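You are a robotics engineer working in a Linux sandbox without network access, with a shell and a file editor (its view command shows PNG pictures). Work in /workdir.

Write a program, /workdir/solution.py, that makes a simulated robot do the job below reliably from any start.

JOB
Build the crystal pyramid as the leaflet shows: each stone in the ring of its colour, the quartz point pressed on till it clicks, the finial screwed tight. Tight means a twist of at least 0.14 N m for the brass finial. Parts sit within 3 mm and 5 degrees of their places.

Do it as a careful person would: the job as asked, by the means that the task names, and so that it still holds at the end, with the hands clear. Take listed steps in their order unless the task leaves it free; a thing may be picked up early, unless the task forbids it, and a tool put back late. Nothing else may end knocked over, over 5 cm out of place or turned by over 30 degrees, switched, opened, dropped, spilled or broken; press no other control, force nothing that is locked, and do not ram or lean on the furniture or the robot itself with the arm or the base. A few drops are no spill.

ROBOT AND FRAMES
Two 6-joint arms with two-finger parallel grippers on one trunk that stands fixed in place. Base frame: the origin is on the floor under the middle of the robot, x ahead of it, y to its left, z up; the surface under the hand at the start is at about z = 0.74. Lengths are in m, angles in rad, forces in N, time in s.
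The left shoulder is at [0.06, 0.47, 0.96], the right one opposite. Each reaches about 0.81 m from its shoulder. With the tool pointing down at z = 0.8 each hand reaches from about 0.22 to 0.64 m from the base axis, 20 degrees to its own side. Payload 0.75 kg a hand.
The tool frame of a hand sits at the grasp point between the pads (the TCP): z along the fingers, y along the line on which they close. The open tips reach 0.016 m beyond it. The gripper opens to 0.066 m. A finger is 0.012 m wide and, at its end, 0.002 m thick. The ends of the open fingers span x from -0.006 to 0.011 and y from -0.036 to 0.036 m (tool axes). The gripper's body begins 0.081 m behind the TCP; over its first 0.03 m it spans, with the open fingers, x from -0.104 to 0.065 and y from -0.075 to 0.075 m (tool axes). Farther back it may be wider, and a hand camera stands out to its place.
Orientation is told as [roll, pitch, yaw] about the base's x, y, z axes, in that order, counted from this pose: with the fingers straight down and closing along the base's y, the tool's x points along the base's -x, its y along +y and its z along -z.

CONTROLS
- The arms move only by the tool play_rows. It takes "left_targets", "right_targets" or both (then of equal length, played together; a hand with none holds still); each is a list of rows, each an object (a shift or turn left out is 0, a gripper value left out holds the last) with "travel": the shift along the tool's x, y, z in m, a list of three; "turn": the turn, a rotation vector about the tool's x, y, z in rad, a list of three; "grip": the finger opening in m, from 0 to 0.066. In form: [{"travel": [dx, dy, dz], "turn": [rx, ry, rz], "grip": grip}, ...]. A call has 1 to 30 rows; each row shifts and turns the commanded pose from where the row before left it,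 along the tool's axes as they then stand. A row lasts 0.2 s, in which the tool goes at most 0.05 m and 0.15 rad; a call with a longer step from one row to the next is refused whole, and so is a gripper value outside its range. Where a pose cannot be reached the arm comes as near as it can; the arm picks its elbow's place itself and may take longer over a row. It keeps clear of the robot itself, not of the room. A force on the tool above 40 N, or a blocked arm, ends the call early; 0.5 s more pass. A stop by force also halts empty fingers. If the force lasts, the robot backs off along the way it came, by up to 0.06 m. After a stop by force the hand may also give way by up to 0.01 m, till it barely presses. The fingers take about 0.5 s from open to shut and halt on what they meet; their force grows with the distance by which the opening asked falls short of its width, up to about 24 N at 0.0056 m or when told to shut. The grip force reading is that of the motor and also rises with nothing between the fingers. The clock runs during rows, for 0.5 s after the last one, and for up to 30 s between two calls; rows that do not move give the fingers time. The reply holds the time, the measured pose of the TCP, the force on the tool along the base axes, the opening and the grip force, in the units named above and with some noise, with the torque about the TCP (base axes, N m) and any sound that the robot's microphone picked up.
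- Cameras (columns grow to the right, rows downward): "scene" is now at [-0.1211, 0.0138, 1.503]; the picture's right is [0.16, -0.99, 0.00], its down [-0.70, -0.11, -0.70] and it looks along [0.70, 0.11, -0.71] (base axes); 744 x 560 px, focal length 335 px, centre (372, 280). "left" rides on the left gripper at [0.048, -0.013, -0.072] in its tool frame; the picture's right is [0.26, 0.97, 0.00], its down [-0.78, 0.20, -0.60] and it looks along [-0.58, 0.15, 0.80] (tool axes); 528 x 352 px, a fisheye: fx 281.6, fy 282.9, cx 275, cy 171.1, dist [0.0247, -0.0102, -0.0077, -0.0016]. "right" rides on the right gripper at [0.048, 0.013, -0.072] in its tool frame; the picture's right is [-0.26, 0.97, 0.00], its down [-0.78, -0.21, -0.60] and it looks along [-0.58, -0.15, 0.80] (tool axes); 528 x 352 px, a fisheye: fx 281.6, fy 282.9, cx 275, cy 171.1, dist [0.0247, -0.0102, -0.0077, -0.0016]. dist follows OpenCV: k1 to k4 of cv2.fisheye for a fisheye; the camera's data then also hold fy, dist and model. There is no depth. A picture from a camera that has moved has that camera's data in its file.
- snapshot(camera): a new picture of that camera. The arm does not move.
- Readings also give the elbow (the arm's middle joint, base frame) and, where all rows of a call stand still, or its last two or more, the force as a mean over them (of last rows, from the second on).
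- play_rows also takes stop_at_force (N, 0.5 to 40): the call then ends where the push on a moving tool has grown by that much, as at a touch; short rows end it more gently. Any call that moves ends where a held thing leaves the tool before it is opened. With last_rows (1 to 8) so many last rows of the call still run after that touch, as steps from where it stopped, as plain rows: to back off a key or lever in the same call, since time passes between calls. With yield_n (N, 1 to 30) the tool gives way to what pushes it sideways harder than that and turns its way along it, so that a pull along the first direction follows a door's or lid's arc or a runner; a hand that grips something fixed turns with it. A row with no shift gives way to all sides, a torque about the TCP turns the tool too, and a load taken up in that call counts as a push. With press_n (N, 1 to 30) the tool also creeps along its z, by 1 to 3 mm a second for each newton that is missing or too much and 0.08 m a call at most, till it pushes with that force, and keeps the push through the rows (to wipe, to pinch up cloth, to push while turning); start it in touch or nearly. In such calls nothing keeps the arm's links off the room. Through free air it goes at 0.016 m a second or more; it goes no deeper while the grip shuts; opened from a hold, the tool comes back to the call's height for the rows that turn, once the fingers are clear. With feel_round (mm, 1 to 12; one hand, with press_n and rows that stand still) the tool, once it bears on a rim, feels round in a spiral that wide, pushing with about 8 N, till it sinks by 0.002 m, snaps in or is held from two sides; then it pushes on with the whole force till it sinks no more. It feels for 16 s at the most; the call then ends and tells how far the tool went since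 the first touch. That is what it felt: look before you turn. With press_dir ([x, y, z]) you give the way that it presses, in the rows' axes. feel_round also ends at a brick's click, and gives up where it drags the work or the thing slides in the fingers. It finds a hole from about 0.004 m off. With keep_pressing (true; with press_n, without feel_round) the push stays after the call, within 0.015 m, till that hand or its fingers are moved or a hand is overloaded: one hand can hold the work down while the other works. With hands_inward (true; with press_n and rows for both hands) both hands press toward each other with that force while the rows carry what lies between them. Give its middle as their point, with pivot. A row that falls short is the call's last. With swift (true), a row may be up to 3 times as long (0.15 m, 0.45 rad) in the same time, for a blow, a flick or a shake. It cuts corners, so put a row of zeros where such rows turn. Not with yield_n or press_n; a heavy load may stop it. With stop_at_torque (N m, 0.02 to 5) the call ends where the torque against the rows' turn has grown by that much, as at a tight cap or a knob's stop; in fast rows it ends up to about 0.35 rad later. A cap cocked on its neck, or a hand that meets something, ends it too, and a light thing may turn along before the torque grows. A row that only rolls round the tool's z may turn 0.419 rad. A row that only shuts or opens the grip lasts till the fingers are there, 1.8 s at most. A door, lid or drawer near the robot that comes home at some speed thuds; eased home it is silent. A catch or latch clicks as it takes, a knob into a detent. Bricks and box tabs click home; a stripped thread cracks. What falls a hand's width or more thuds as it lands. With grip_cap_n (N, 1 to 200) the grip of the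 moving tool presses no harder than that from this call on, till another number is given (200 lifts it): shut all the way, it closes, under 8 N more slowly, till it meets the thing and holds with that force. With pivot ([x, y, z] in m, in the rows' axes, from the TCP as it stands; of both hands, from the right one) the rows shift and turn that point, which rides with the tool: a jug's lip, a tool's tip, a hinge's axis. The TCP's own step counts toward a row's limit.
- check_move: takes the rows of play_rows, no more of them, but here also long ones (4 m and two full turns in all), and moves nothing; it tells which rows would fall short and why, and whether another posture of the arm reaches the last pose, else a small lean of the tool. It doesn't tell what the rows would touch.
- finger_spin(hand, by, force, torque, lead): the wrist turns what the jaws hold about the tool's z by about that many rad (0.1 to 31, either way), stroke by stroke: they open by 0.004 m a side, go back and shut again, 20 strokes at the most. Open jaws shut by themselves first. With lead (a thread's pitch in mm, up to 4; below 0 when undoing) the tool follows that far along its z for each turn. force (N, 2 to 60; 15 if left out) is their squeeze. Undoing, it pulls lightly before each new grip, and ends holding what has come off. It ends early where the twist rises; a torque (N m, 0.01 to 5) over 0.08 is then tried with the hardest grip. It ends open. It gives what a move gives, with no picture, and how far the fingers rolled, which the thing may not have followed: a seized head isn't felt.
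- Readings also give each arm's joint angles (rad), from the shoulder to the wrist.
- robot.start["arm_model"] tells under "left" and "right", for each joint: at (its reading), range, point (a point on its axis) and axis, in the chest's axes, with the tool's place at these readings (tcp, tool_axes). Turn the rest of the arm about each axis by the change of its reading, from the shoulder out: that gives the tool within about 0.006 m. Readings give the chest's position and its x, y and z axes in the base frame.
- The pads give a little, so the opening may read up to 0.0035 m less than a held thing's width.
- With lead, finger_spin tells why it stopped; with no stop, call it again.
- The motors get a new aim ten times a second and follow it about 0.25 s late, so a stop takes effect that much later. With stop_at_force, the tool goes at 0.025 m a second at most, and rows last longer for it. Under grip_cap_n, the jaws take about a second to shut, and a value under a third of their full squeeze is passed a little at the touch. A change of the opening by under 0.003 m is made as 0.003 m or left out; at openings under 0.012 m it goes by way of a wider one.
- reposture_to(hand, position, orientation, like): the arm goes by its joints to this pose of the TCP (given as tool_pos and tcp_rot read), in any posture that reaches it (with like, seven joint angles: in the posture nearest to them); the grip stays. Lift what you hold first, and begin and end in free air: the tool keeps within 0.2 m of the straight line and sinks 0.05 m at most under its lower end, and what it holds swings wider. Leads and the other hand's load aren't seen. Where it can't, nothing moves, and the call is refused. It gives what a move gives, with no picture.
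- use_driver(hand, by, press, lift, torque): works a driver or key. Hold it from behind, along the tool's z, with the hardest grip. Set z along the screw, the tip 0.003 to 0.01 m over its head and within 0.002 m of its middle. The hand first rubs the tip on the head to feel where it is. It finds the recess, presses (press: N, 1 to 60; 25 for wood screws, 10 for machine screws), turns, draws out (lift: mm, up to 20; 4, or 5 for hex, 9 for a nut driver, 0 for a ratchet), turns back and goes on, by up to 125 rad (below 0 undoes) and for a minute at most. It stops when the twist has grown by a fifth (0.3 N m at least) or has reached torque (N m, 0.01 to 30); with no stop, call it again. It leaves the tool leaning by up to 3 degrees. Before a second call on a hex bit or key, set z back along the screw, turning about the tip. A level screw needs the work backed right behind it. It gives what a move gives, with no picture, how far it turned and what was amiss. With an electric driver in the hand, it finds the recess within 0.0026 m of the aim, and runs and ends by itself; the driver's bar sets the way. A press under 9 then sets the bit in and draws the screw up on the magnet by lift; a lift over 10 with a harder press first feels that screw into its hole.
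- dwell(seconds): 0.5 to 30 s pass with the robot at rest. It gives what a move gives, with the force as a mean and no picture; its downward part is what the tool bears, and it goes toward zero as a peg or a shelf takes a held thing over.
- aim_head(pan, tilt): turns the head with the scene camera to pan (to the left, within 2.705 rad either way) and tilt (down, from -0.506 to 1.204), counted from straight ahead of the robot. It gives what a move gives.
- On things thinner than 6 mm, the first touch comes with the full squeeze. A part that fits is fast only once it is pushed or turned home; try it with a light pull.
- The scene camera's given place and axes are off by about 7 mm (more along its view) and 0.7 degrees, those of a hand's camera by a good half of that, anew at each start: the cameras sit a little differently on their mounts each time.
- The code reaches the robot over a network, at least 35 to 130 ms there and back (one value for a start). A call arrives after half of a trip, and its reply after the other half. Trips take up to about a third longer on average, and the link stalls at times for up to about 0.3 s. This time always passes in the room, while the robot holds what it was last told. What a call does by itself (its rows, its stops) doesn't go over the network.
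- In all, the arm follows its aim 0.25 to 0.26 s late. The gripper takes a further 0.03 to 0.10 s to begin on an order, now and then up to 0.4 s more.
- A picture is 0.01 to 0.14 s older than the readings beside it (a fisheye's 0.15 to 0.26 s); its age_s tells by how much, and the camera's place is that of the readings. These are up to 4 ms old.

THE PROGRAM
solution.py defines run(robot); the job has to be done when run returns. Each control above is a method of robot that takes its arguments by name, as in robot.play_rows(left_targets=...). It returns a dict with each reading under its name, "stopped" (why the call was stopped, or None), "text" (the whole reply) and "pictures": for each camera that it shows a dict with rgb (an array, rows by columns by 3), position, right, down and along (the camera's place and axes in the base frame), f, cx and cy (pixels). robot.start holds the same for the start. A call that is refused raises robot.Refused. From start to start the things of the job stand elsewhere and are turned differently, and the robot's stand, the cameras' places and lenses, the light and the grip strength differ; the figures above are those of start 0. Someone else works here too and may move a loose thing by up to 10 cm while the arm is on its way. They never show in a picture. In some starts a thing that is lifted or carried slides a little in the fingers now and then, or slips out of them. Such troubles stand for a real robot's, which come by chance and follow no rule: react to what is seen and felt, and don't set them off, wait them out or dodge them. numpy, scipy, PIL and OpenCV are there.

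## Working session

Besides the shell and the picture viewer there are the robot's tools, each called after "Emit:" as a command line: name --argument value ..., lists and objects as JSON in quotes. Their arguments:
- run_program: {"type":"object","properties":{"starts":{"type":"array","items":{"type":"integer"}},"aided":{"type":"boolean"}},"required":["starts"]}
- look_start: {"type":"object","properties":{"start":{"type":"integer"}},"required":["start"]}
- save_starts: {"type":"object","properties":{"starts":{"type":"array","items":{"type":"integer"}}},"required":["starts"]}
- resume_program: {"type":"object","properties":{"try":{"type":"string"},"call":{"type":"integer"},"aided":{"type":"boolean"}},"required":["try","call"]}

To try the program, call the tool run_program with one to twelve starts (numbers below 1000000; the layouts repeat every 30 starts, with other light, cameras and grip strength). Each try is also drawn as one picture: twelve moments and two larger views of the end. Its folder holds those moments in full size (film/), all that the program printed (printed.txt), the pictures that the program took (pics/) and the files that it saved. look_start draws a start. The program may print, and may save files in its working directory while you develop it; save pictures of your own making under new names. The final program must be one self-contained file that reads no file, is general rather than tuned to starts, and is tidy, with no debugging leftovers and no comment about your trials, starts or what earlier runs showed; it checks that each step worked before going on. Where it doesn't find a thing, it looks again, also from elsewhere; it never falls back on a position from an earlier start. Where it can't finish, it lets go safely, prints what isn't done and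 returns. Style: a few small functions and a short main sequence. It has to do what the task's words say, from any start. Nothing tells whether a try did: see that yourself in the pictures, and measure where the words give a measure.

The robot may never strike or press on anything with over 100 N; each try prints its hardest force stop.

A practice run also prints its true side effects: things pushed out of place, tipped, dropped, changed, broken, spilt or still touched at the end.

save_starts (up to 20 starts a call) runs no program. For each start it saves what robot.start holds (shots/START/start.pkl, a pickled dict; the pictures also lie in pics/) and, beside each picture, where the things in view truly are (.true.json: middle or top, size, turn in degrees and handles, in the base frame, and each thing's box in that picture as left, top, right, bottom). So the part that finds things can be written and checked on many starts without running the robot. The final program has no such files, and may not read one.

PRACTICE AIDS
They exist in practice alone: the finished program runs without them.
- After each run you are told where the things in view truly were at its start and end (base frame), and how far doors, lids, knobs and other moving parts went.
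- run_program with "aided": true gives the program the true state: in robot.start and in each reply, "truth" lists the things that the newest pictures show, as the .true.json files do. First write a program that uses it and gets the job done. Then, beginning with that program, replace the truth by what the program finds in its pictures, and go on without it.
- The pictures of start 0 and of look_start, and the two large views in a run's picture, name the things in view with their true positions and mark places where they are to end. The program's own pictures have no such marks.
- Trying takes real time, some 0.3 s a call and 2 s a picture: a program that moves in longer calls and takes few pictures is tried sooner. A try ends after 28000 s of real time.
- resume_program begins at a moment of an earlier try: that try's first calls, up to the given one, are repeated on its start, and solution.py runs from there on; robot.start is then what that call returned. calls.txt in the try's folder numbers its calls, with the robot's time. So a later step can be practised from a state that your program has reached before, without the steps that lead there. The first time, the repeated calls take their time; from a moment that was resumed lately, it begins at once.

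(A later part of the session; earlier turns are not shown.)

```bash
cd /workdir && cat src/k_job.py && cat src/h_bench.py
```

```text
# ---------------------------------------------------------------------------------------------- the job

def calibrate(bench, arms, count):
    """Shows the plinth to each hand's camera from several sides, and works out the arms' errors. Gives the pictures."""
    taken = []
    for arm in arms:
        views = most_unlike(arm, clear_views(bench, arm, carry(bench.plinth.pose, CENTRE * MM), (0.915, 0.98)), count)
        pictures = [look_from(bench, arm, view) for view in views]
        if arm.mat is None:
            arm.mount = arm.lens = find_mount(arm, pictures)
            arm.mat = mat_colour(pictures)
            for picture in pictures:
                picture.mount = arm.mount
                picture.classify(arm.mat)
        taken += [(arm, picture) for picture in pictures]
    bench.plinth_poses.append(bench.plinth.pose)
    unused = list(taken)
    for _ in range(3):
        for arm, picture in list(unused):
            picture.pose = arm.pose_at(picture.joints) @ arm.lens
            pose, quality, information = find_plinth(picture, bench.plinth.pose, bench.things(bench.plinth))
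            if quality > 0.65:
                bench.sightings.append((arm, picture.joints, len(bench.plinth_poses) - 1, inv(picture.pose) @ pose, information))
                unused.remove((arm, picture))
        bench.put(bench.plinth, solve_offsets(bench.arms, bench.sightings, bench.plinth_poses)[-1])
    for arm, picture in taken:
        picture.pose = arm.pose_at(picture.joints) @ arm.lens
    return [picture for _, picture in taken]


def get_bearings(bench):
    """Calibrates the arms and the head on the plinth, and finds everything on the table."""
    plinth, rack = bench.plinth, bench.rack
    for arm in bench.arms:
        arm.reposture(arm.joints_for(arm.rest_pose()))
    bench.robot.aim_head(pan=0.05, tilt=0.9)
    head = bench.head_picture()
    rough = bench.search(plinth, [head], plinth.stances)[0][1]
    bench.put(plinth, rough)
    bench.map_table([head])
    pictures = calibrate(bench, bench.arms[::-1], 7)
    bench.head_error = plinth.pose @ inv(fit([head], PLINTH, rough, [0.01] * 5 + [0.02], radii=(3, 2, 2))[0]) @ bench.head_error
    pictures += look_around(bench)
    rack.pose = upright(bench.search(rack, pictures, rack.stances, shape=FULL_RACK)[0][1])
    for part, slot in zip([part for part in bench.parts if part.shape in RACKED], RACK_SLOTS):
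        part.pose = rack.pose @ frame(np.array(slot) * MM)
    for part in sorted(bench.parts, key=lambda part: (part.order > 4, part.shape in (DISC, QUARTZ))):
        if part.pose is None:
            evidence, pose = bench.search(part, pictures, part.stances)[0]
            part.pose = upright(pose) if evidence > 0.15 else None
    bench.map_table(pictures)


def look_for(bench, part, pictures):
    """Searches everywhere for a part that has gone, standing or lying, and looks closely at the likeliest places."""
    if part.fast and all(earlier.fitted for earlier in bench.parts[:bench.parts.index(part)]) and bench.in_seat(part, pictures[-3:]):
        part.fitted, part.pose = True, bench.plinth.pose @ part.seat
        return
    stances = part.stances + part.lying(np.linspace(0, 2 * np.pi, 48, endpoint=False))
    guesses = bench.search(part, pictures, stances) + bench.search(part, pictures, stances, level=0.026)
    guesses += [bench.weigh(part, pictures, part.last_rest)] if part.last_rest is not None else []
    for _, guess in best_first(guesses)[:4]:
        part.pose = guess
        close, middle = look_at(bench, part, 2) or pictures, carry(guess, np.array([0, 0, part.height / 2]))
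        starts = [guess] if guess[2, 2] > 0.7 else [guess, yawed(np.pi, middle) @ frame(-middle) @ guess]
        evidence, pose = best_first(bench.weigh(part, close, start, loose=True) for start in starts)[0]
        if evidence > 0.35:
            part.pose = upright(pose) if pose[2, 2] > 0.98 and abs(pose[2, 3] - TABLE) < 0.003 else pose
            return
    part.pose = None


def take_stock(bench):
    """Looks the table over, and finds again whatever is no longer where it was."""
    pictures = look_around(bench) + look_at(bench, bench.plinth, 3)
    bench.spot(bench.plinth, pictures)
    loose = [part for part in bench.parts if not part.fitted]
    for part in loose:
        if part.pose is not None:
            evidence, pose = bench.weigh(part, pictures, part.pose)
            part.last_rest, part.pose = part.pose, part.pose if evidence > 0.25 and norm(pose[:3, 3] - part.pose[:3, 3]) < 0.008 else None
    for part in loose:
        if part.pose is None:
            look_for(bench, part, pictures)


def draw_plinth_near(bench):
    """Clears a way and slides the plinth to where the left arm reaches all over it."""
    arm, plinth = bench.arms[0], bench.plinth
    planner = Planner(bench, plinth, TOLL)
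    plan = planner.sliding(arm) if norm(plinth.pose[:2, 3] - bench.berth) > 0.03 else NO_PLAN
    if plan.arm and norm(plan.goal[-1][:2, 3] - plinth.pose[:2, 3]) > 0.02:
        route = plan.goal
        clear_way(planner, plan, route[3:])
        pick(bench, arm, plinth, plan.grasp)
        arm.steer([step for before, after in zip(route, route[1:]) for step in between(before @ inv(arm.hold), after @ inv(arm.hold), 0.008)])
        bench.put(plinth, plinth.pose)
        let_go(bench, arm)
        calibrate(bench, [arm], 6)
    bench.berth = plinth.pose[:2, 3]


def fit_part(bench, part):
    """Brings a part within reach, seats it, makes it fast and checks that it sits."""
    if part.fitted:
        return
    if part.pose is None:
        raise Trouble(f'the {part.name} is not to be seen')
    draw_plinth_near(bench)
    ideal = Planner(bench, part).seating(ideal=True)
    for patience in (4.5, 6, 8, 50):
        plan = Planner(bench, part).seating()
        if plan.cost < ideal.cost + patience:
            break
        ferry(bench, part)
    else:
        raise Trouble(f'the {part.name} cannot be brought to its place')
    lift(bench, plan, part)
    watcher = insert(bench, plan.arm, plan.goal)
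    if part.shape is QUARTZ:
        click_home(plan.arm)
    if part.shape is FINIAL:
        screw_tight(bench, plan.arm)
    part.fast = True
    let_go(bench, plan.arm)
    picture, part.pose = watcher.picture(), None
    bench.spot_plinth(picture)
    if not bench.in_seat(part, [picture]):
        raise Trouble(f'the {part.name} does not seem to sit in its place')
    part.fitted, part.pose = True, bench.plinth.pose @ part.seat
    if watcher is not plan.arm:
        park(bench, watcher)


def persist(bench, step, *details):
    """Does a step; after a trouble it frees the hands, takes stock and tries again."""
    for attempt in range(6):
        try:
            if attempt and bench.rack.pose is not None:
                for arm in bench.arms:
                    put_aside(bench, arm)
                take_stock(bench)
            return step(bench, *details)
        except (Trouble, bench.robot.Refused) as trouble:
            print(f'Trouble: {trouble}.')
    raise Trouble('too many tries have failed')


def inspect(bench):
    """Looks at the finished pyramid from several sides, and gives the parts that do not show in their places."""
    pictures = look_at(bench, bench.plinth, 3)
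    bench.spot(bench.plinth, pictures)
    return [part for part in bench.parts[1:] if not bench.in_seat(part, pictures)]


def run(robot):
    bench = Bench(robot)
    try:
        persist(bench, get_bearings)
        for part in bench.parts:
            persist(bench, fit_part, part)
        amiss = persist(bench, inspect)
    except Trouble:
        amiss = [part for part in bench.parts if not part.fitted]
    for step, arm in itertools.product((put_aside, park), bench.arms):
        with contextlib.suppress(Trouble, robot.Refused):
            step(bench, arm)
    print('Not done: ' + ', '.join(part.name for part in amiss) + '.' if amiss else 'The pyramid is built.')
# ---------------------------------------------------------------------------------------------- the bench

LOW, HIGH = np.array([0.15, -0.6]), np.array([0.82, 0.68])
OWN_BODY = np.concatenate([block_points(0.1, 0.16, -0.6, 0.6, 0.1)[::3] + (0, 0, TABLE)]
                          + [ring(0.075, 24) + (0.06, 0.47 * side, z) for side in (1, -1) for z in np.arange(0.86, 1.05, 0.02)])


def best_first(pairs):
    return sorted(pairs, key=lambda pair: -pair[0])


def cheapest_first(pairs):
    return sorted(pairs, key=lambda pair: pair[0])


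def upright(pose):
    return yawed(heading(pose[:, 0]), (*pose[:2, 3], TABLE))


def longest_run(values):
    """The first and last index of the stretch with the greatest sum."""
    sums = np.cumsum(values)
    last = (sums - np.minimum.accumulate(sums)).argmax()
    return np.array([sums[:last + 1].argmin(), last])


class Bench:
    """What is known of the table and of the things on it."""

    def __init__(self, robot):
        self.robot, self.arms = robot, [Arm(robot, 'left'), Arm(robot, 'right')]
        self.plinth = Part('plinth', PLINTH, (0, 81.6, 24), 22, order=4, aims=RIM_AIMS)
        self.rack, self.parts = Part('rack', RACK, order=1), kit()
        self.roof = self.parts[-2]
        self.clutter, self.mat, self.head_error, self.berth = OWN_BODY, None, np.eye(4), np.zeros(2)
        self.sightings, self.plinth_poses = [], []

    def other(self, arm):
        return self.arms[arm is self.arms[0]]

    def things(self, *but):
        return [thing for thing in (self.plinth, self.rack, *self.parts) if thing.pose is not None and thing not in but]

    def loose(self, *but):
        return [part for part in self.things(self.plinth, self.rack, *but) if not part.seated]

    def exposed(self):
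        """The seated parts that no later one shuts in."""
        return [part for k, part in enumerate(self.parts) if part.seated
                and not any(later.seated and later.shape is LIDS.get(part.shape, PYRAMID) for later in self.parts[k + 1:])]

    def obstacles(self, *but):
        return [self.clutter] + [thing.skin for thing in self.things(*but)]

    def known(self, *but):
        return np.concatenate([np.zeros((0, 3))] + self.obstacles(*but)[1:])

    def put(self, thing, pose):
        """Notes where a thing is; what is seated on the plinth goes with it."""
        thing.pose = upright(pose) if thing is self.plinth else pose
        for part in self.parts:
            if part.seated and all(part is not arm.load for arm in self.arms):
                part.pose = self.plinth.pose @ part.seat

    def head_picture(self):
        data = self.robot.snapshot(camera='scene')['pictures']['scene']
        axes = Rotation.from_matrix(np.array([data['right'], data['down'], data['along']]).T)
        picture = Picture(data, self.head_error @ frame(data['position'], axes.as_rotvec()))
        picture.classify(mat_colour([picture]))
        return picture

    def map_table(self, pictures):
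        """Finds the mat, and takes whatever hides the wood beside or behind it as a heap to keep clear of."""
        survey = Survey(pictures, LOW, HIGH, self.known())
        mat, wood, places = survey.layer(0, ('mat',)), survey.layer(0, ('wood',)), survey.grid
        middle = (np.abs(places - (0.44, 0.05)) < (0.1, 0.33))[..., ::-1]
        (x0, x1), (y0, y1) = (longest_run((mat * middle[..., k:k + 1]).sum(1 - k) @ (1, -0.6)) * survey.CELL + LOW[k] for k in (0, 1))
        self.mat = np.array([(x0, y0), (x1, y0), (x1, y1), (x0, y1)])
        outside = (places[..., 0] > x0 + 0.05) & ((places < (x0, y0)) | (places > (x1, y1))).any(2)
        hidden = cv2.morphologyEx((outside & (wood @ (1, -0.2) < 0)).astype('u1'), cv2.MORPH_OPEN, np.ones((5, 5)))
        depth = cv2.distanceTransform(cv2.morphologyEx(hidden, cv2.MORPH_CLOSE, np.ones((15, 15))), cv2.DIST_L2, 3) * survey.CELL
        heap = np.dstack([places, TABLE + np.minimum(3 * depth, 0.2)])[::4, ::4]
        self.clutter = np.r_[OWN_BODY, heap[(depth[::4, ::4] > 0) & (depth[::4, ::4] < 0.1)]]
        self.arms[0].left_bound = max(y1 + 0.27, 0.6)

    def weigh(self, thing, pictures, guess, loose=False, shape=None):
        """Fits a resting thing to some pictures, starting from a guess. Gives the weight of the evidence and the pose."""
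        shape, others, points = shape or thing.shape, self.things(thing), carry(guess, thing.shape.skin)
        lean = 0.25 if loose else 0.04 if thing.shape in RACKED else 0.002
        spread, foot = [0.01, 0.01, 0.008 if loose else 0.001, lean, lean, 0.1], frame((*points[:, :2].mean(0), points[:, 2].min()))
        radii = (12, 8, 6, 4, 3, 2, 2)[len(pictures) > 3:]
        pose, quality, _ = fit(pictures, shape, guess, spread, others, radii, inv(guess) @ foot)
        return quality * colour_match(pictures, shape, pose, others), pose

    def search(self, thing, pictures, stances, about=None, level=0.0, shape=None):
        """Searches the table, or the part of it about a pose, for a thing. Gives pairs of evidence and pose, the best first."""
        low, high = (LOW, HIGH) if about is None else (about[:2, 3] - 0.15, about[:2, 3] + 0.15)
        known = self.known(thing, self.plinth, self.rack) if level else self.known(thing)
        likely, found = list(Survey(pictures, low, high, known).search(shape or thing.shape, stances, 4, level)), []
        for score, rough in likely:
            if score >= 0.6 * likely[0][0]:
                evidence, pose = self.weigh(thing, pictures, rough, level > 0, shape)
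                found.append((evidence * min(score / 0.4, 1), pose))
        return best_first(found)

    def spot(self, thing, pictures):
        """Brings a resting thing's pose up to date from close pictures; it may have been moved some way."""
        evidence, pose = self.weigh(thing, pictures, thing.pose)
        if evidence < 0.45:
            stances = [frame((*-thing.pose[:2, 3], -TABLE)) @ thing.pose] if thing.order > 4 else thing.stances
            evidence, pose = best_first([(1.2 * evidence, pose)] + self.search(thing, pictures, stances, thing.pose))[0]
        if evidence < 0.3:
            raise Trouble(f'the {thing.name} is not where it was')
        self.put(thing, pose)

    def spot_plinth(self, picture):
        """The plinth's pose as a close picture shows it, which takes up what is left of the arm's error there."""
        others = self.things(self.plinth) + [arm for arm in self.arms if arm.mount is not picture.mount]
        for _ in range(2):
            pose, quality, _ = fit([picture], PLINTH, self.plinth.pose, [0.003, 0.003, 0.001, 0.004, 0.004, 0.02], others, (14, 10, 6, 4, 3, 2, 2))
            if quality > 0.55:
                self.put(self.plinth, pose)
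                return pose
            self.spot(self.plinth, [picture])
        raise Trouble('the plinth does not show clearly')

    def near_seat(self, part, seat, pictures, play=0.0012):
        """Fits a part near a seat, where it may rock about a hole in the plinth. Gives its pose, or None if it does not show."""
        others, spread = self.things(part), [play, play, 0.001 if part.fast else 0.004] + [20 * play] * 2 + [0.04]
        hole = frame((0, 0, 0.018 - part.seat[2, 3]))
        fits = [fit(pictures, part.shape, seat, spread, others, radii + (8, 6, 4, 3, 2, 2), hole) for radii in ((), (18, 12))]
        pose, quality, _ = max(fits, key=lambda result: result[1])
        return pose if quality > 0.5 and quality + colour_match(pictures, part.shape, pose, others) > 0.95 else None

    def finial_seat(self, plinth, pictures):
        """The finial's seat on the pyramid frame, which can sway and twist on its posts."""
        roof = self.near_seat(self.roof, plinth @ self.roof.seat, pictures)
        return (plinth if roof is None else roof @ inv(self.roof.seat)) @ self.parts[-1].seat

    def check_seat(self, part, pictures):
        """Notes whether some pictures show a part seated, and fitted. A tight finial is where the frame under it is."""
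        seat = self.plinth.pose @ part.seat
        if part.shape is FINIAL and part.fast:
            pose, gauge = self.finial_seat(self.plinth.pose, pictures), carry(inv(part.seat) @ self.roof.seat, PYRAMID.skin)
        else:
            pose, gauge = self.near_seat(part, seat, pictures), part.shape.skin
        if pose is None and part.fast and part.shape in FASTENED:
            pose = seat
        if pose is None and part.fitted and colour_match(pictures, part.shape, seat, self.things(part)) > 0.35:
            pose = seat
        part.pose, part.seated, part.fitted = pose, False, False
        if pose is not None:
            astray = carry(pose, gauge) - carry(seat, gauge)
            straight = norm(astray, axis=1).max() < 0.003
            part.seated = straight or part.shape in FASTENED or (astray[:, 2].max() < 0.003 and part.shape not in STONE.values())
            part.fitted = straight and part.fast


class Floor:
    """How far each place on the table is from some obstacles and from a line round the mat and the strip left of it."""
    CELL = 0.003

    def __init__(self, mat, clouds):
        self.free = np.zeros(((HIGH - LOW) / self.CELL).astype(int), 'u1')
        corners = np.array(self.cells(mat + [(0, 0), (0, 0), (0, 0.09), (0, 0.09)]))[::-1].T.astype('i4')
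        cv2.polylines(cv2.fillConvexPoly(self.free, corners, 1), [corners], True, 1, int(0.04 / self.CELL))
        self.free[self.cells(np.concatenate(clouds))] = 0
        self.gaps = cv2.distanceTransform(self.free, cv2.DIST_L2, 3) * self.CELL

    def cells(self, points):
        cells = np.clip(np.round((points[..., :2] - LOW) / self.CELL).astype(int), 0, np.array(self.free.shape) - 1)
        return cells[..., 0], cells[..., 1]

    def room(self, places, points):
        """For each place, the least gap of some points set about it."""
        return self.gaps[self.cells(places[:, None, :2] + points[:, :2])].min(1)
```

```bash
cd /workdir && cat src/f_arm.py && cat src/c_kit.py
```

```text
# ---------------------------------------------------------------------------------------------- the arms

ELBOW_OFFSET, UPPER_ARM, FOREARM, WRIST, REACH = 0.0595, 0.3001, 0.3001, 0.1998, 0.6025
JOINT_LOW, JOINT_HIGH = np.array([-2.5, -1.7, 0.3, -2.9, 0.2, -3.0]), np.array([2.5, 1.215, 3.0, 2.9, 2.15, 3.0])
JOINT_PLAY = np.array([0.002, 0.0115, 0.005, 0.0014, 0.0025, 0.0014])
JOINT_STIFFNESS = np.array([120, 220, 180, 50, 130, 10])
DECK_FRONT, DECK_TOP = 0.18, 0.845
OPEN = 0.066


def shoulder(side):
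    return np.array([0.06, 0.47 * side, 0.96])


def forward(joints, side):
    return (yawed(-side * joints[0], shoulder(side)) @ pitched(joints[1]) @ pitched(joints[2], (ELBOW_OFFSET, 0, UPPER_ARM))
            @ yawed(-side * joints[3], (0, 0, FOREARM)) @ pitched(joints[4]) @ yawed(-side * joints[5]) @ frame((0, 0, WRIST)))


def inverse(pose, side):
    """The elbow-up joint angles for a tool pose; out of reach, the elbow comes out straight."""
    wrist = pose[:3, 3] - WRIST * pose[:3, 2] - shoulder(side)
    upper, crook = np.hypot(ELBOW_OFFSET, UPPER_ARM), np.arctan2(ELBOW_OFFSET, UPPER_ARM)
    bend = np.arccos(np.clip((wrist @ wrist - upper ** 2 - FOREARM ** 2) / (2 * upper * FOREARM), -1, 1))
    lift = np.arctan2(norm(wrist[:2]), wrist[2]) - np.arctan2(FOREARM * np.sin(bend), upper + FOREARM * np.cos(bend))
    hand = (yawed(heading(wrist)) @ pitched(lift + bend))[:3, :3].T @ pose[:3, :3]
    return np.array([-side * heading(wrist), lift - crook, bend + crook, -side * heading(hand[:, 2]),
                     np.arccos(np.clip(hand[2, 2], -1, 1)), -side * np.arctan2(hand[2, 1], -hand[2, 0])])


class Arm:
    """One arm: its readings, its calibration, what it holds and its basic moves."""
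    shape = HAND

    def __init__(self, robot, name):
        self.robot, self.name, self.side = robot, name, 1 if name == 'left' else -1
        self.offsets, self.base, self.tool = np.zeros(6), np.eye(4), np.eye(4)
        self.mount, self.lens, self.mat, self.left_bound = MOUNTS[self.side], MOUNTS[self.side], None, 0.62
        self.load, self.hold, self.first_hold, self.heard = None, None, None, ''
        self.note(robot.start)
        self.sent, self.taut, self.adrift = self.joints, np.zeros(6), True

    def note(self, reply):
        read = frame(reply[self.name + '_tool_pos'], Rotation.from_euler('xyz', reply[self.name + '_tcp_rot']).as_rotvec())
        self.joints, self.opening, self.reply = inverse(read @ DOWN, self.side), reply[self.name + '_width'], reply
        self.heard += str(reply.get('heard') or '')
        if self.load:
            self.load.pose = self.pose @ self.hold

    @property
    def pose(self):
        return self.pose_at(self.joints)

    def pose_at(self, joints):
        return self.base @ forward(joints + self.offsets, self.side) @ self.tool

    def joints_for(self, pose):
        return inverse(inv(self.base) @ pose @ inv(self.tool), self.side) - self.offsets

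    def room(self, joints):
        """The hand's gap to the robot's deck, as the controller reckons it, and to the furniture at the table's left end."""
        read = carry(forward(joints, self.side), HAND.skin)
        deck = np.maximum(read[:, 0] - DECK_FRONT, read[:, 2] - DECK_TOP).min()
        return min(deck, self.left_bound - carry(self.pose_at(joints), HAND.skin)[:, 1].max())

    def slack(self, pose):
        """How far the arm would be from its limits at a pose, in radians; below zero it is out of reach."""
        joints = self.joints_for(pose)
        slack = min((joints - JOINT_LOW).min(), (JOINT_HIGH - joints).min(), joints[2] + self.offsets[2] - JOINT_LOW[2])
        return slack if slack < 0 else min(slack, 18 * self.room(joints))

    def within_reach(self, pose):
        """The pose, drawn in towards the shoulder as far as need be."""
        wrist = carry(inv(self.base) @ pose, np.array([0, 0, -WRIST])) - shoulder(self.side)
        excess = norm(wrist[:2]) - max(REACH ** 2 - wrist[2] ** 2, 0) ** 0.5
        return frame(-max(excess, 0) * unit(wrist * (1, 1, 0))) @ pose

    def bearing(self, place):
        return heading(place[:2] - shoulder(self.side)[:2])

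    def rest_pose(self):
        place = np.array([0.28, 0.47 * self.side, 1.05])
        return pointing(self.bearing(place), 0, place)

    def rows(self, path):
        poses = [forward(joints, self.side) for joints in [self.sent, *path]]
        for before, after in zip(poses, poses[1:]):
            step = screw(inv(before) @ after)
            count = int(max(norm(step[:3]) / 0.048, norm(step[3:]) / 0.145)) + 1
            for k in range(count):
                travel = frame(turn=-step[3:] * k / count)[:3, :3] @ step[:3] / count
                yield {'travel': travel.tolist(), 'turn': (step[3:] / count).tolist()}

    def play(self, path, grip=None, **options):
        """Sends the arm through a list of joint angles, a row each. Gives the reason if it was stopped."""
        rows, stopped = list(self.rows(path)), None
        if grip is not None:
            rows[0]['grip'] = float(np.clip(grip, 0, OPEN))
        while rows and not stopped:
            self.note(self.robot.play_rows(**{self.name + '_targets': rows[:30]}, **options))
            rows, stopped = rows[30:], self.reply['stopped'] or next((key for key in self.reply if 'out of reach' in key), None)
        self.sent, self.adrift = self.joints if stopped else path[-1], self.adrift or bool(stopped)
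        if self.load and self.opening < 0.4 * self.load.width:
            lost, self.load = self.load, None
            lost.pose, lost.seated = None, False
            raise Trouble(f'the {lost.name} has slipped out of the fingers')
        return stopped

    def steer(self, path, grip=None, **options):
        """Follows a list of tool poses from where the arm is, taking up each joint's play where it turns back.

        Tells whether it met something; that is a trouble unless the options ask to stop at a force.
        """
        commands, last, command = [], self.joints, self.sent
        for goal in (self.joints_for(self.within_reach(pose)) for pose in path):
            taut = np.clip(self.taut + (goal - last) / 0.002, -1, 1)
            command = command + goal - last + (taut - self.taut) * JOINT_PLAY
            commands.append(command)
            self.taut, last = taut, goal
        stopped = self.play(commands, grip, **options)
        if stopped and not options:
            raise Trouble(stopped)
        return bool(stopped)

    def glide(self, goal, grip=None):
        self.steer(between(self.pose, goal, 0.012), grip)

    def plumb(self, goal, step=0.02, **options):
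        """Goes straight down or up to a pose, slowing towards the end; what is amiss sideways is put right at once."""
        height = self.pose[2, 3] - goal[2, 3]
        count = int(1.5 * abs(height) / step) + 1
        return self.steer([raised(goal, height * (1 - np.sin(np.pi / 2 * (k + 1) / count))) for k in range(count)], **options)

    def touch(self, goal, force=8):
        """Goes gently down towards a pose, and tells whether it met something on the way."""
        return self.plumb(goal, 0.004, stop_at_force=force)

    def feel(self):
        """Feels round for a hole under the held part."""
        self.play([self.sent], press_n=8, press_dir=(-self.pose[2, :3]).tolist(), feel_round=4)
        self.reposture(self.joints)

    def push(self, force, wobble):
        """Pushes straight down while circling a little. The soft arm has to be aimed slantwise for that, the way it gives."""
        slopes = np.array([(self.pose_at(self.joints + 1e-6 * joint) - self.pose)[:3, 3] for joint in np.eye(6)])
        gives, start = unit(1e12 * slopes.T @ (slopes[:, 2] / JOINT_STIFFNESS)), self.pose_at(self.sent)
        shifts = np.r_[np.zeros((14, 3)), ring(wobble, 14), np.zeros((2, 3))] if wobble else np.zeros((18, 3))
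        self.play([self.joints_for(frame(shift) @ start) for shift in shifts],
                  press_n=float(force * gives[2]), press_dir=(-gives @ self.pose[:3, :3]).tolist())
        self.reposture(self.joints)

    def roll(self, pose, wrist, **options):
        """Turns the last joint to an angle, counted anticlockwise from above, with the rest of the arm as at a pose."""
        others, wrist = self.joints_for(pose)[:5], wrist * self.side
        angles = np.linspace(self.joints[5], wrist, int(abs(wrist - self.joints[5]) / 0.143) + 2)[1:]
        return self.steer([self.pose_at(np.r_[others, angle]) for angle in angles], **options)

    def grip(self, opening):
        self.play([self.sent], opening)

    def arc(self, start, end):
        """Joint angles on the way between two sets of them, with no sag under the straight line."""
        first, last = forward(start, self.side), forward(end, self.side)
        count = int(max(norm(last[:3, 3] - first[:3, 3]) / 0.028, np.abs(end - start).max() / 0.09)) + 2
        for share in (1 - np.cos(np.pi * np.arange(1, count + 1) / count)) / 2:
            pose = forward(start + share * (end - start), self.side)
            lifted = inverse(raised(pose, max(first[2, 3] + share * (last[2, 3] - first[2, 3]) - pose[2, 3], 0)), self.side)
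            yield lifted if lifted[2] > JOINT_LOW[2] else start + share * (end - start)

    def sweep(self, goal, grip=None):
        """Moves by the joints to a pose in free air."""
        if self.slack(goal) < -0.03:
            raise Trouble('a pose is out of reach')
        end = self.joints_for(goal)
        if self.adrift:
            self.reposture(self.joints)
        self.taut = np.clip(self.taut + (end - self.sent) / 0.01, -1, 1)
        stopped = self.play(list(self.arc(self.sent, end)), grip)
        if stopped:
            raise Trouble(stopped)

    def reposture(self, joints):
        """Goes to some joint angles as an absolute aim, after which the commanded pose is known again."""
        pose = forward(joints, self.side)
        self.note(self.robot.reposture_to(hand=self.name, position=pose[:3, 3].tolist(), like=np.insert(joints, 2, 0).tolist(),
                                          orientation=Rotation.from_matrix((pose @ DOWN)[:3, :3]).as_euler('xyz').tolist()))
        self.sent, self.adrift = joints, False

    def picture(self):
        picture = Picture(self.robot.snapshot(camera=self.name)['pictures'][self.name], self.pose @ self.lens, self.mount, self.opening)
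        picture.joints = self.joints
        if self.mat is not None:
            picture.classify(self.mat)
        return picture


# ---------------------------------------------------------------------------------------------- the kit

STONES = ('blue', 'pink', 'purple', 'green')
POCKETS, INNER, CORNERS = fourfold(60, 0, 26), fourfold(40, 40, 26), fourfold(72, 72, 26)
CENTRE = np.array([0, 0, 26.0])
HOLE_DEPTH, POCKET_DEPTH = 16, 9.5
RACK_SLOTS = [(0, 0, 6)] + [(0, 40 * k + 40, 6) for k in range(4)] + [(-44, 40 * k + 20, 6) for k in range(4)]


def post(length):
    return [(0, 6), (length, 6), (length, 3.5), (length + 8, 3.5), (length + 13, 1.5)]


def square_frame(places, bar_height, bar_radius, more=()):
    """Four eyes joined by bars."""
    eyes = [solid for place in places for solid in lathe('copper', [(0, 7.6), (12, 7.6)], place)]
    ends = [np.array([x, y, bar_height]) for x, y, _ in places]
    bars = [('copper', a + 7 * unit(b - a), b - 7 * unit(b - a), bar_radius, bar_radius) for a, b in zip(ends, np.roll(ends, 1, 0))]
    return Shape(eyes + bars + list(more), [circle(np.array([x, y, 12]), 4.9, 14) for x, y, _ in places])


def tube(colour, height, radius):
    return Shape(lathe(colour, [(0, radius), (height, radius)]), [circle(np.array([0, 0, height]), 6.6, 16)])


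PLINTH = Shape(
    marks=[polygon(fourfold(92, 92, 26))] + [circle(place, 6.55, 16) for place in [CENTRE, *INNER, *CORNERS]]
    + [circle(place, radius) for place in POCKETS for radius in (11.2, 15.2)],
    spots=[('walnut', place) for x, y in ((84, 84), (84, 55), (84, -55), (84, 20), (84, -20), (32, 0)) for place in fourfold(x, y, 26)]
    + [(colour, place + 13.2 * out) for colour, place in zip(STONES, POCKETS) for out in ring(1, 6)],
    slab=(-92, 92, -92, 92, 26))
RACK = Shape(marks=[polygon([(-62, -24, 18), (22, -24, 18), (22, 190, 18), (-62, 190, 18)])], slab=(-62, 22, -24, 190, 18))
FULL_RACK = Shape([solid for slot, top in zip(RACK_SLOTS, [66] + [106] * 4 + [56] * 4)
                   for solid in lathe('brass' if top == 66 else 'copper', [(18, 6), (top, 6)], slot)],
                  [RACK.marks / MM], slab=(-62, 22, -24, 190, 18))
SPINDLE = Shape(lathe('brass', [(0, 6), (60, 6)]))
DISC, COIL = tube('black', 10, 24.9), tube('copper', 24, 9.4)
QUARTZ = Shape(lathe('brass', [(0, 9.5), (12, 9.5)]) + lathe('white', [(12, 9), (33.4, 9), (46.3, 0.3)]))
TALL_POST, SHORT_POST = Shape(lathe('copper', post(100))), Shape(lathe('copper', post(50)))
RACKED = (SPINDLE, TALL_POST, SHORT_POST)
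STONE = {colour: Shape(lathe(colour, [(0, 8.6), (6, 9.8)] + dome(21.4, 9.8))) for colour in STONES}
TIE = square_frame(CORNERS, 6, 2.7)
PYRAMID = square_frame(INNER, 8, 2, [('copper', a, b, 3, 3) for a, b in zip(fourfold(34, 34, 8), fourfold(5, 5, 58))]
                       + lathe('copper', [(53, 9), (65, 9)]) + lathe('brass', [(65, 2.9), (76, 2.9)]))
FINIAL = Shape(lathe('brass', [(0, 7.9), (3, 10.8), (7, 13.1), (11, 13.8), (15, 13.7), (19, 12.5), (23, 9.8), (27.5, 0.5)]))
FASTENED = (QUARTZ, FINIAL)
# What shuts each part in; for the others it is the pyramid frame.
LIDS = {SPINDLE: DISC, DISC: COIL, COIL: QUARTZ, SHORT_POST: TIE, PYRAMID: FINIAL}

PAD = frame((0.0018, 0, 0.012))
TILTS = np.radians([-90, -45, -30, -20, -10, 0, 10, 20, 30, 40, 52, 90])
PLAIN_AIMS = [pointing(0, tilt) for tilt in TILTS]
PEG_AIMS = PLAIN_AIMS + [raised(aim, 0.017) for aim in PLAIN_AIMS[2:-1]]
RIM_AIMS = [pointing(azimuth, tilt) for azimuth in (0, np.pi) for tilt in TILTS[1:-1]]
# The tie frame only stays level when it is gripped across a corner, with one finger wedged between two bars.
CORNER_AIMS = [frame(turn=(-lean, lean, 0)) @ pointing(azimuth, tilt)
               for azimuth in (-np.pi / 4, 3 * np.pi / 4) for lean in (0.07, 0.13) for tilt in (0, -0.2, 0.2)]


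class Part:
    """A thing of the job: how it can be gripped, where on the plinth it belongs, and where it is.

    In millimetres: pinch is the point between the pads, width what they grip, seat the place on the plinth,
    and depth the way from where the part meets its mate to its seat. It looks the same after 1 / order of a turn.
    It is seated once it rests on its mate, and fitted once it also stands straight and is fast.
    """

    def __init__(self, name, shape, pinch=(0, 0, 0), width=0, seat=(0, 0, 0), depth=0, order=24, aims=PLAIN_AIMS):
        self.name, self.shape, self.order = name, shape, order
        self.pinch, self.width, self.seat, self.depth = np.array(pinch) * MM, width * MM, frame(np.array(seat) * MM), depth * MM
        self.grips = [frame(self.pinch) @ aim @ inv(PAD) for aim in aims]
        self.stances = turns(1) if order > 4 else turns(48) if shape.blocks else turns(24, np.pi / 2)
        self.height = shape.skin[:, 2].max()
        self.pose, self.last_rest, self.shunned = None, None, []
        self.seated, self.fitted, self.fast = False, False, shape not in FASTENED

    @property
    def skin(self):
        return carry(self.pose, self.shape.skin)

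    def lying(self, azimuths):
        """The stances of a round part on its side, with its foot towards each azimuth."""
        on_side = pitched(-np.pi / 2, (self.height / 2, 0, self.shape.solids[:, 6:].max()))
        return [yawed(azimuth) @ on_side for azimuth in azimuths if self.order > 4 and self.shape is not DISC]


def kit():
    """The parts in the leaflet's order."""
    foot, sunk = 26 - HOLE_DEPTH, np.array([0, 0, HOLE_DEPTH])
    return [Part('spindle', SPINDLE, (0, 0, 30), 12, CENTRE - sunk, HOLE_DEPTH, aims=PEG_AIMS),
            Part('disc', DISC, (0, 0, 7), 50, CENTRE, foot + 34),
            Part('coil', COIL, (0, 0, 13), 18.8, (0, 0, 36), foot + 24),
            Part('quartz point', QUARTZ, (0, 0, 18), 19, (0, 0, 60), foot),
            *(Part('tall post', TALL_POST, (0, 0, 36), 12, hole - sunk, HOLE_DEPTH, aims=PEG_AIMS) for hole in INNER),
            *(Part(colour + ' stone', STONE[colour], (0, 0, 20), 19.6, pocket - (0, 0, POCKET_DEPTH), POCKET_DEPTH)
              for colour, pocket in zip(STONES, POCKETS)),
            *(Part('short post', SHORT_POST, (0, 0, 32), 12, hole - sunk, HOLE_DEPTH) for hole in CORNERS),
            Part('tie frame', TIE, (71, 71, 5.5), 18.8, (0, 0, foot + 50), 13, order=4, aims=CORNER_AIMS),
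            Part('pyramid frame', PYRAMID, (0, 0, 61), 18, (0, 0, foot + 100), 13, order=4),
            Part('finial', FINIAL, (-1.8, 0, 13), 27.4, (0, 0, foot + 166.2), 10)]
```

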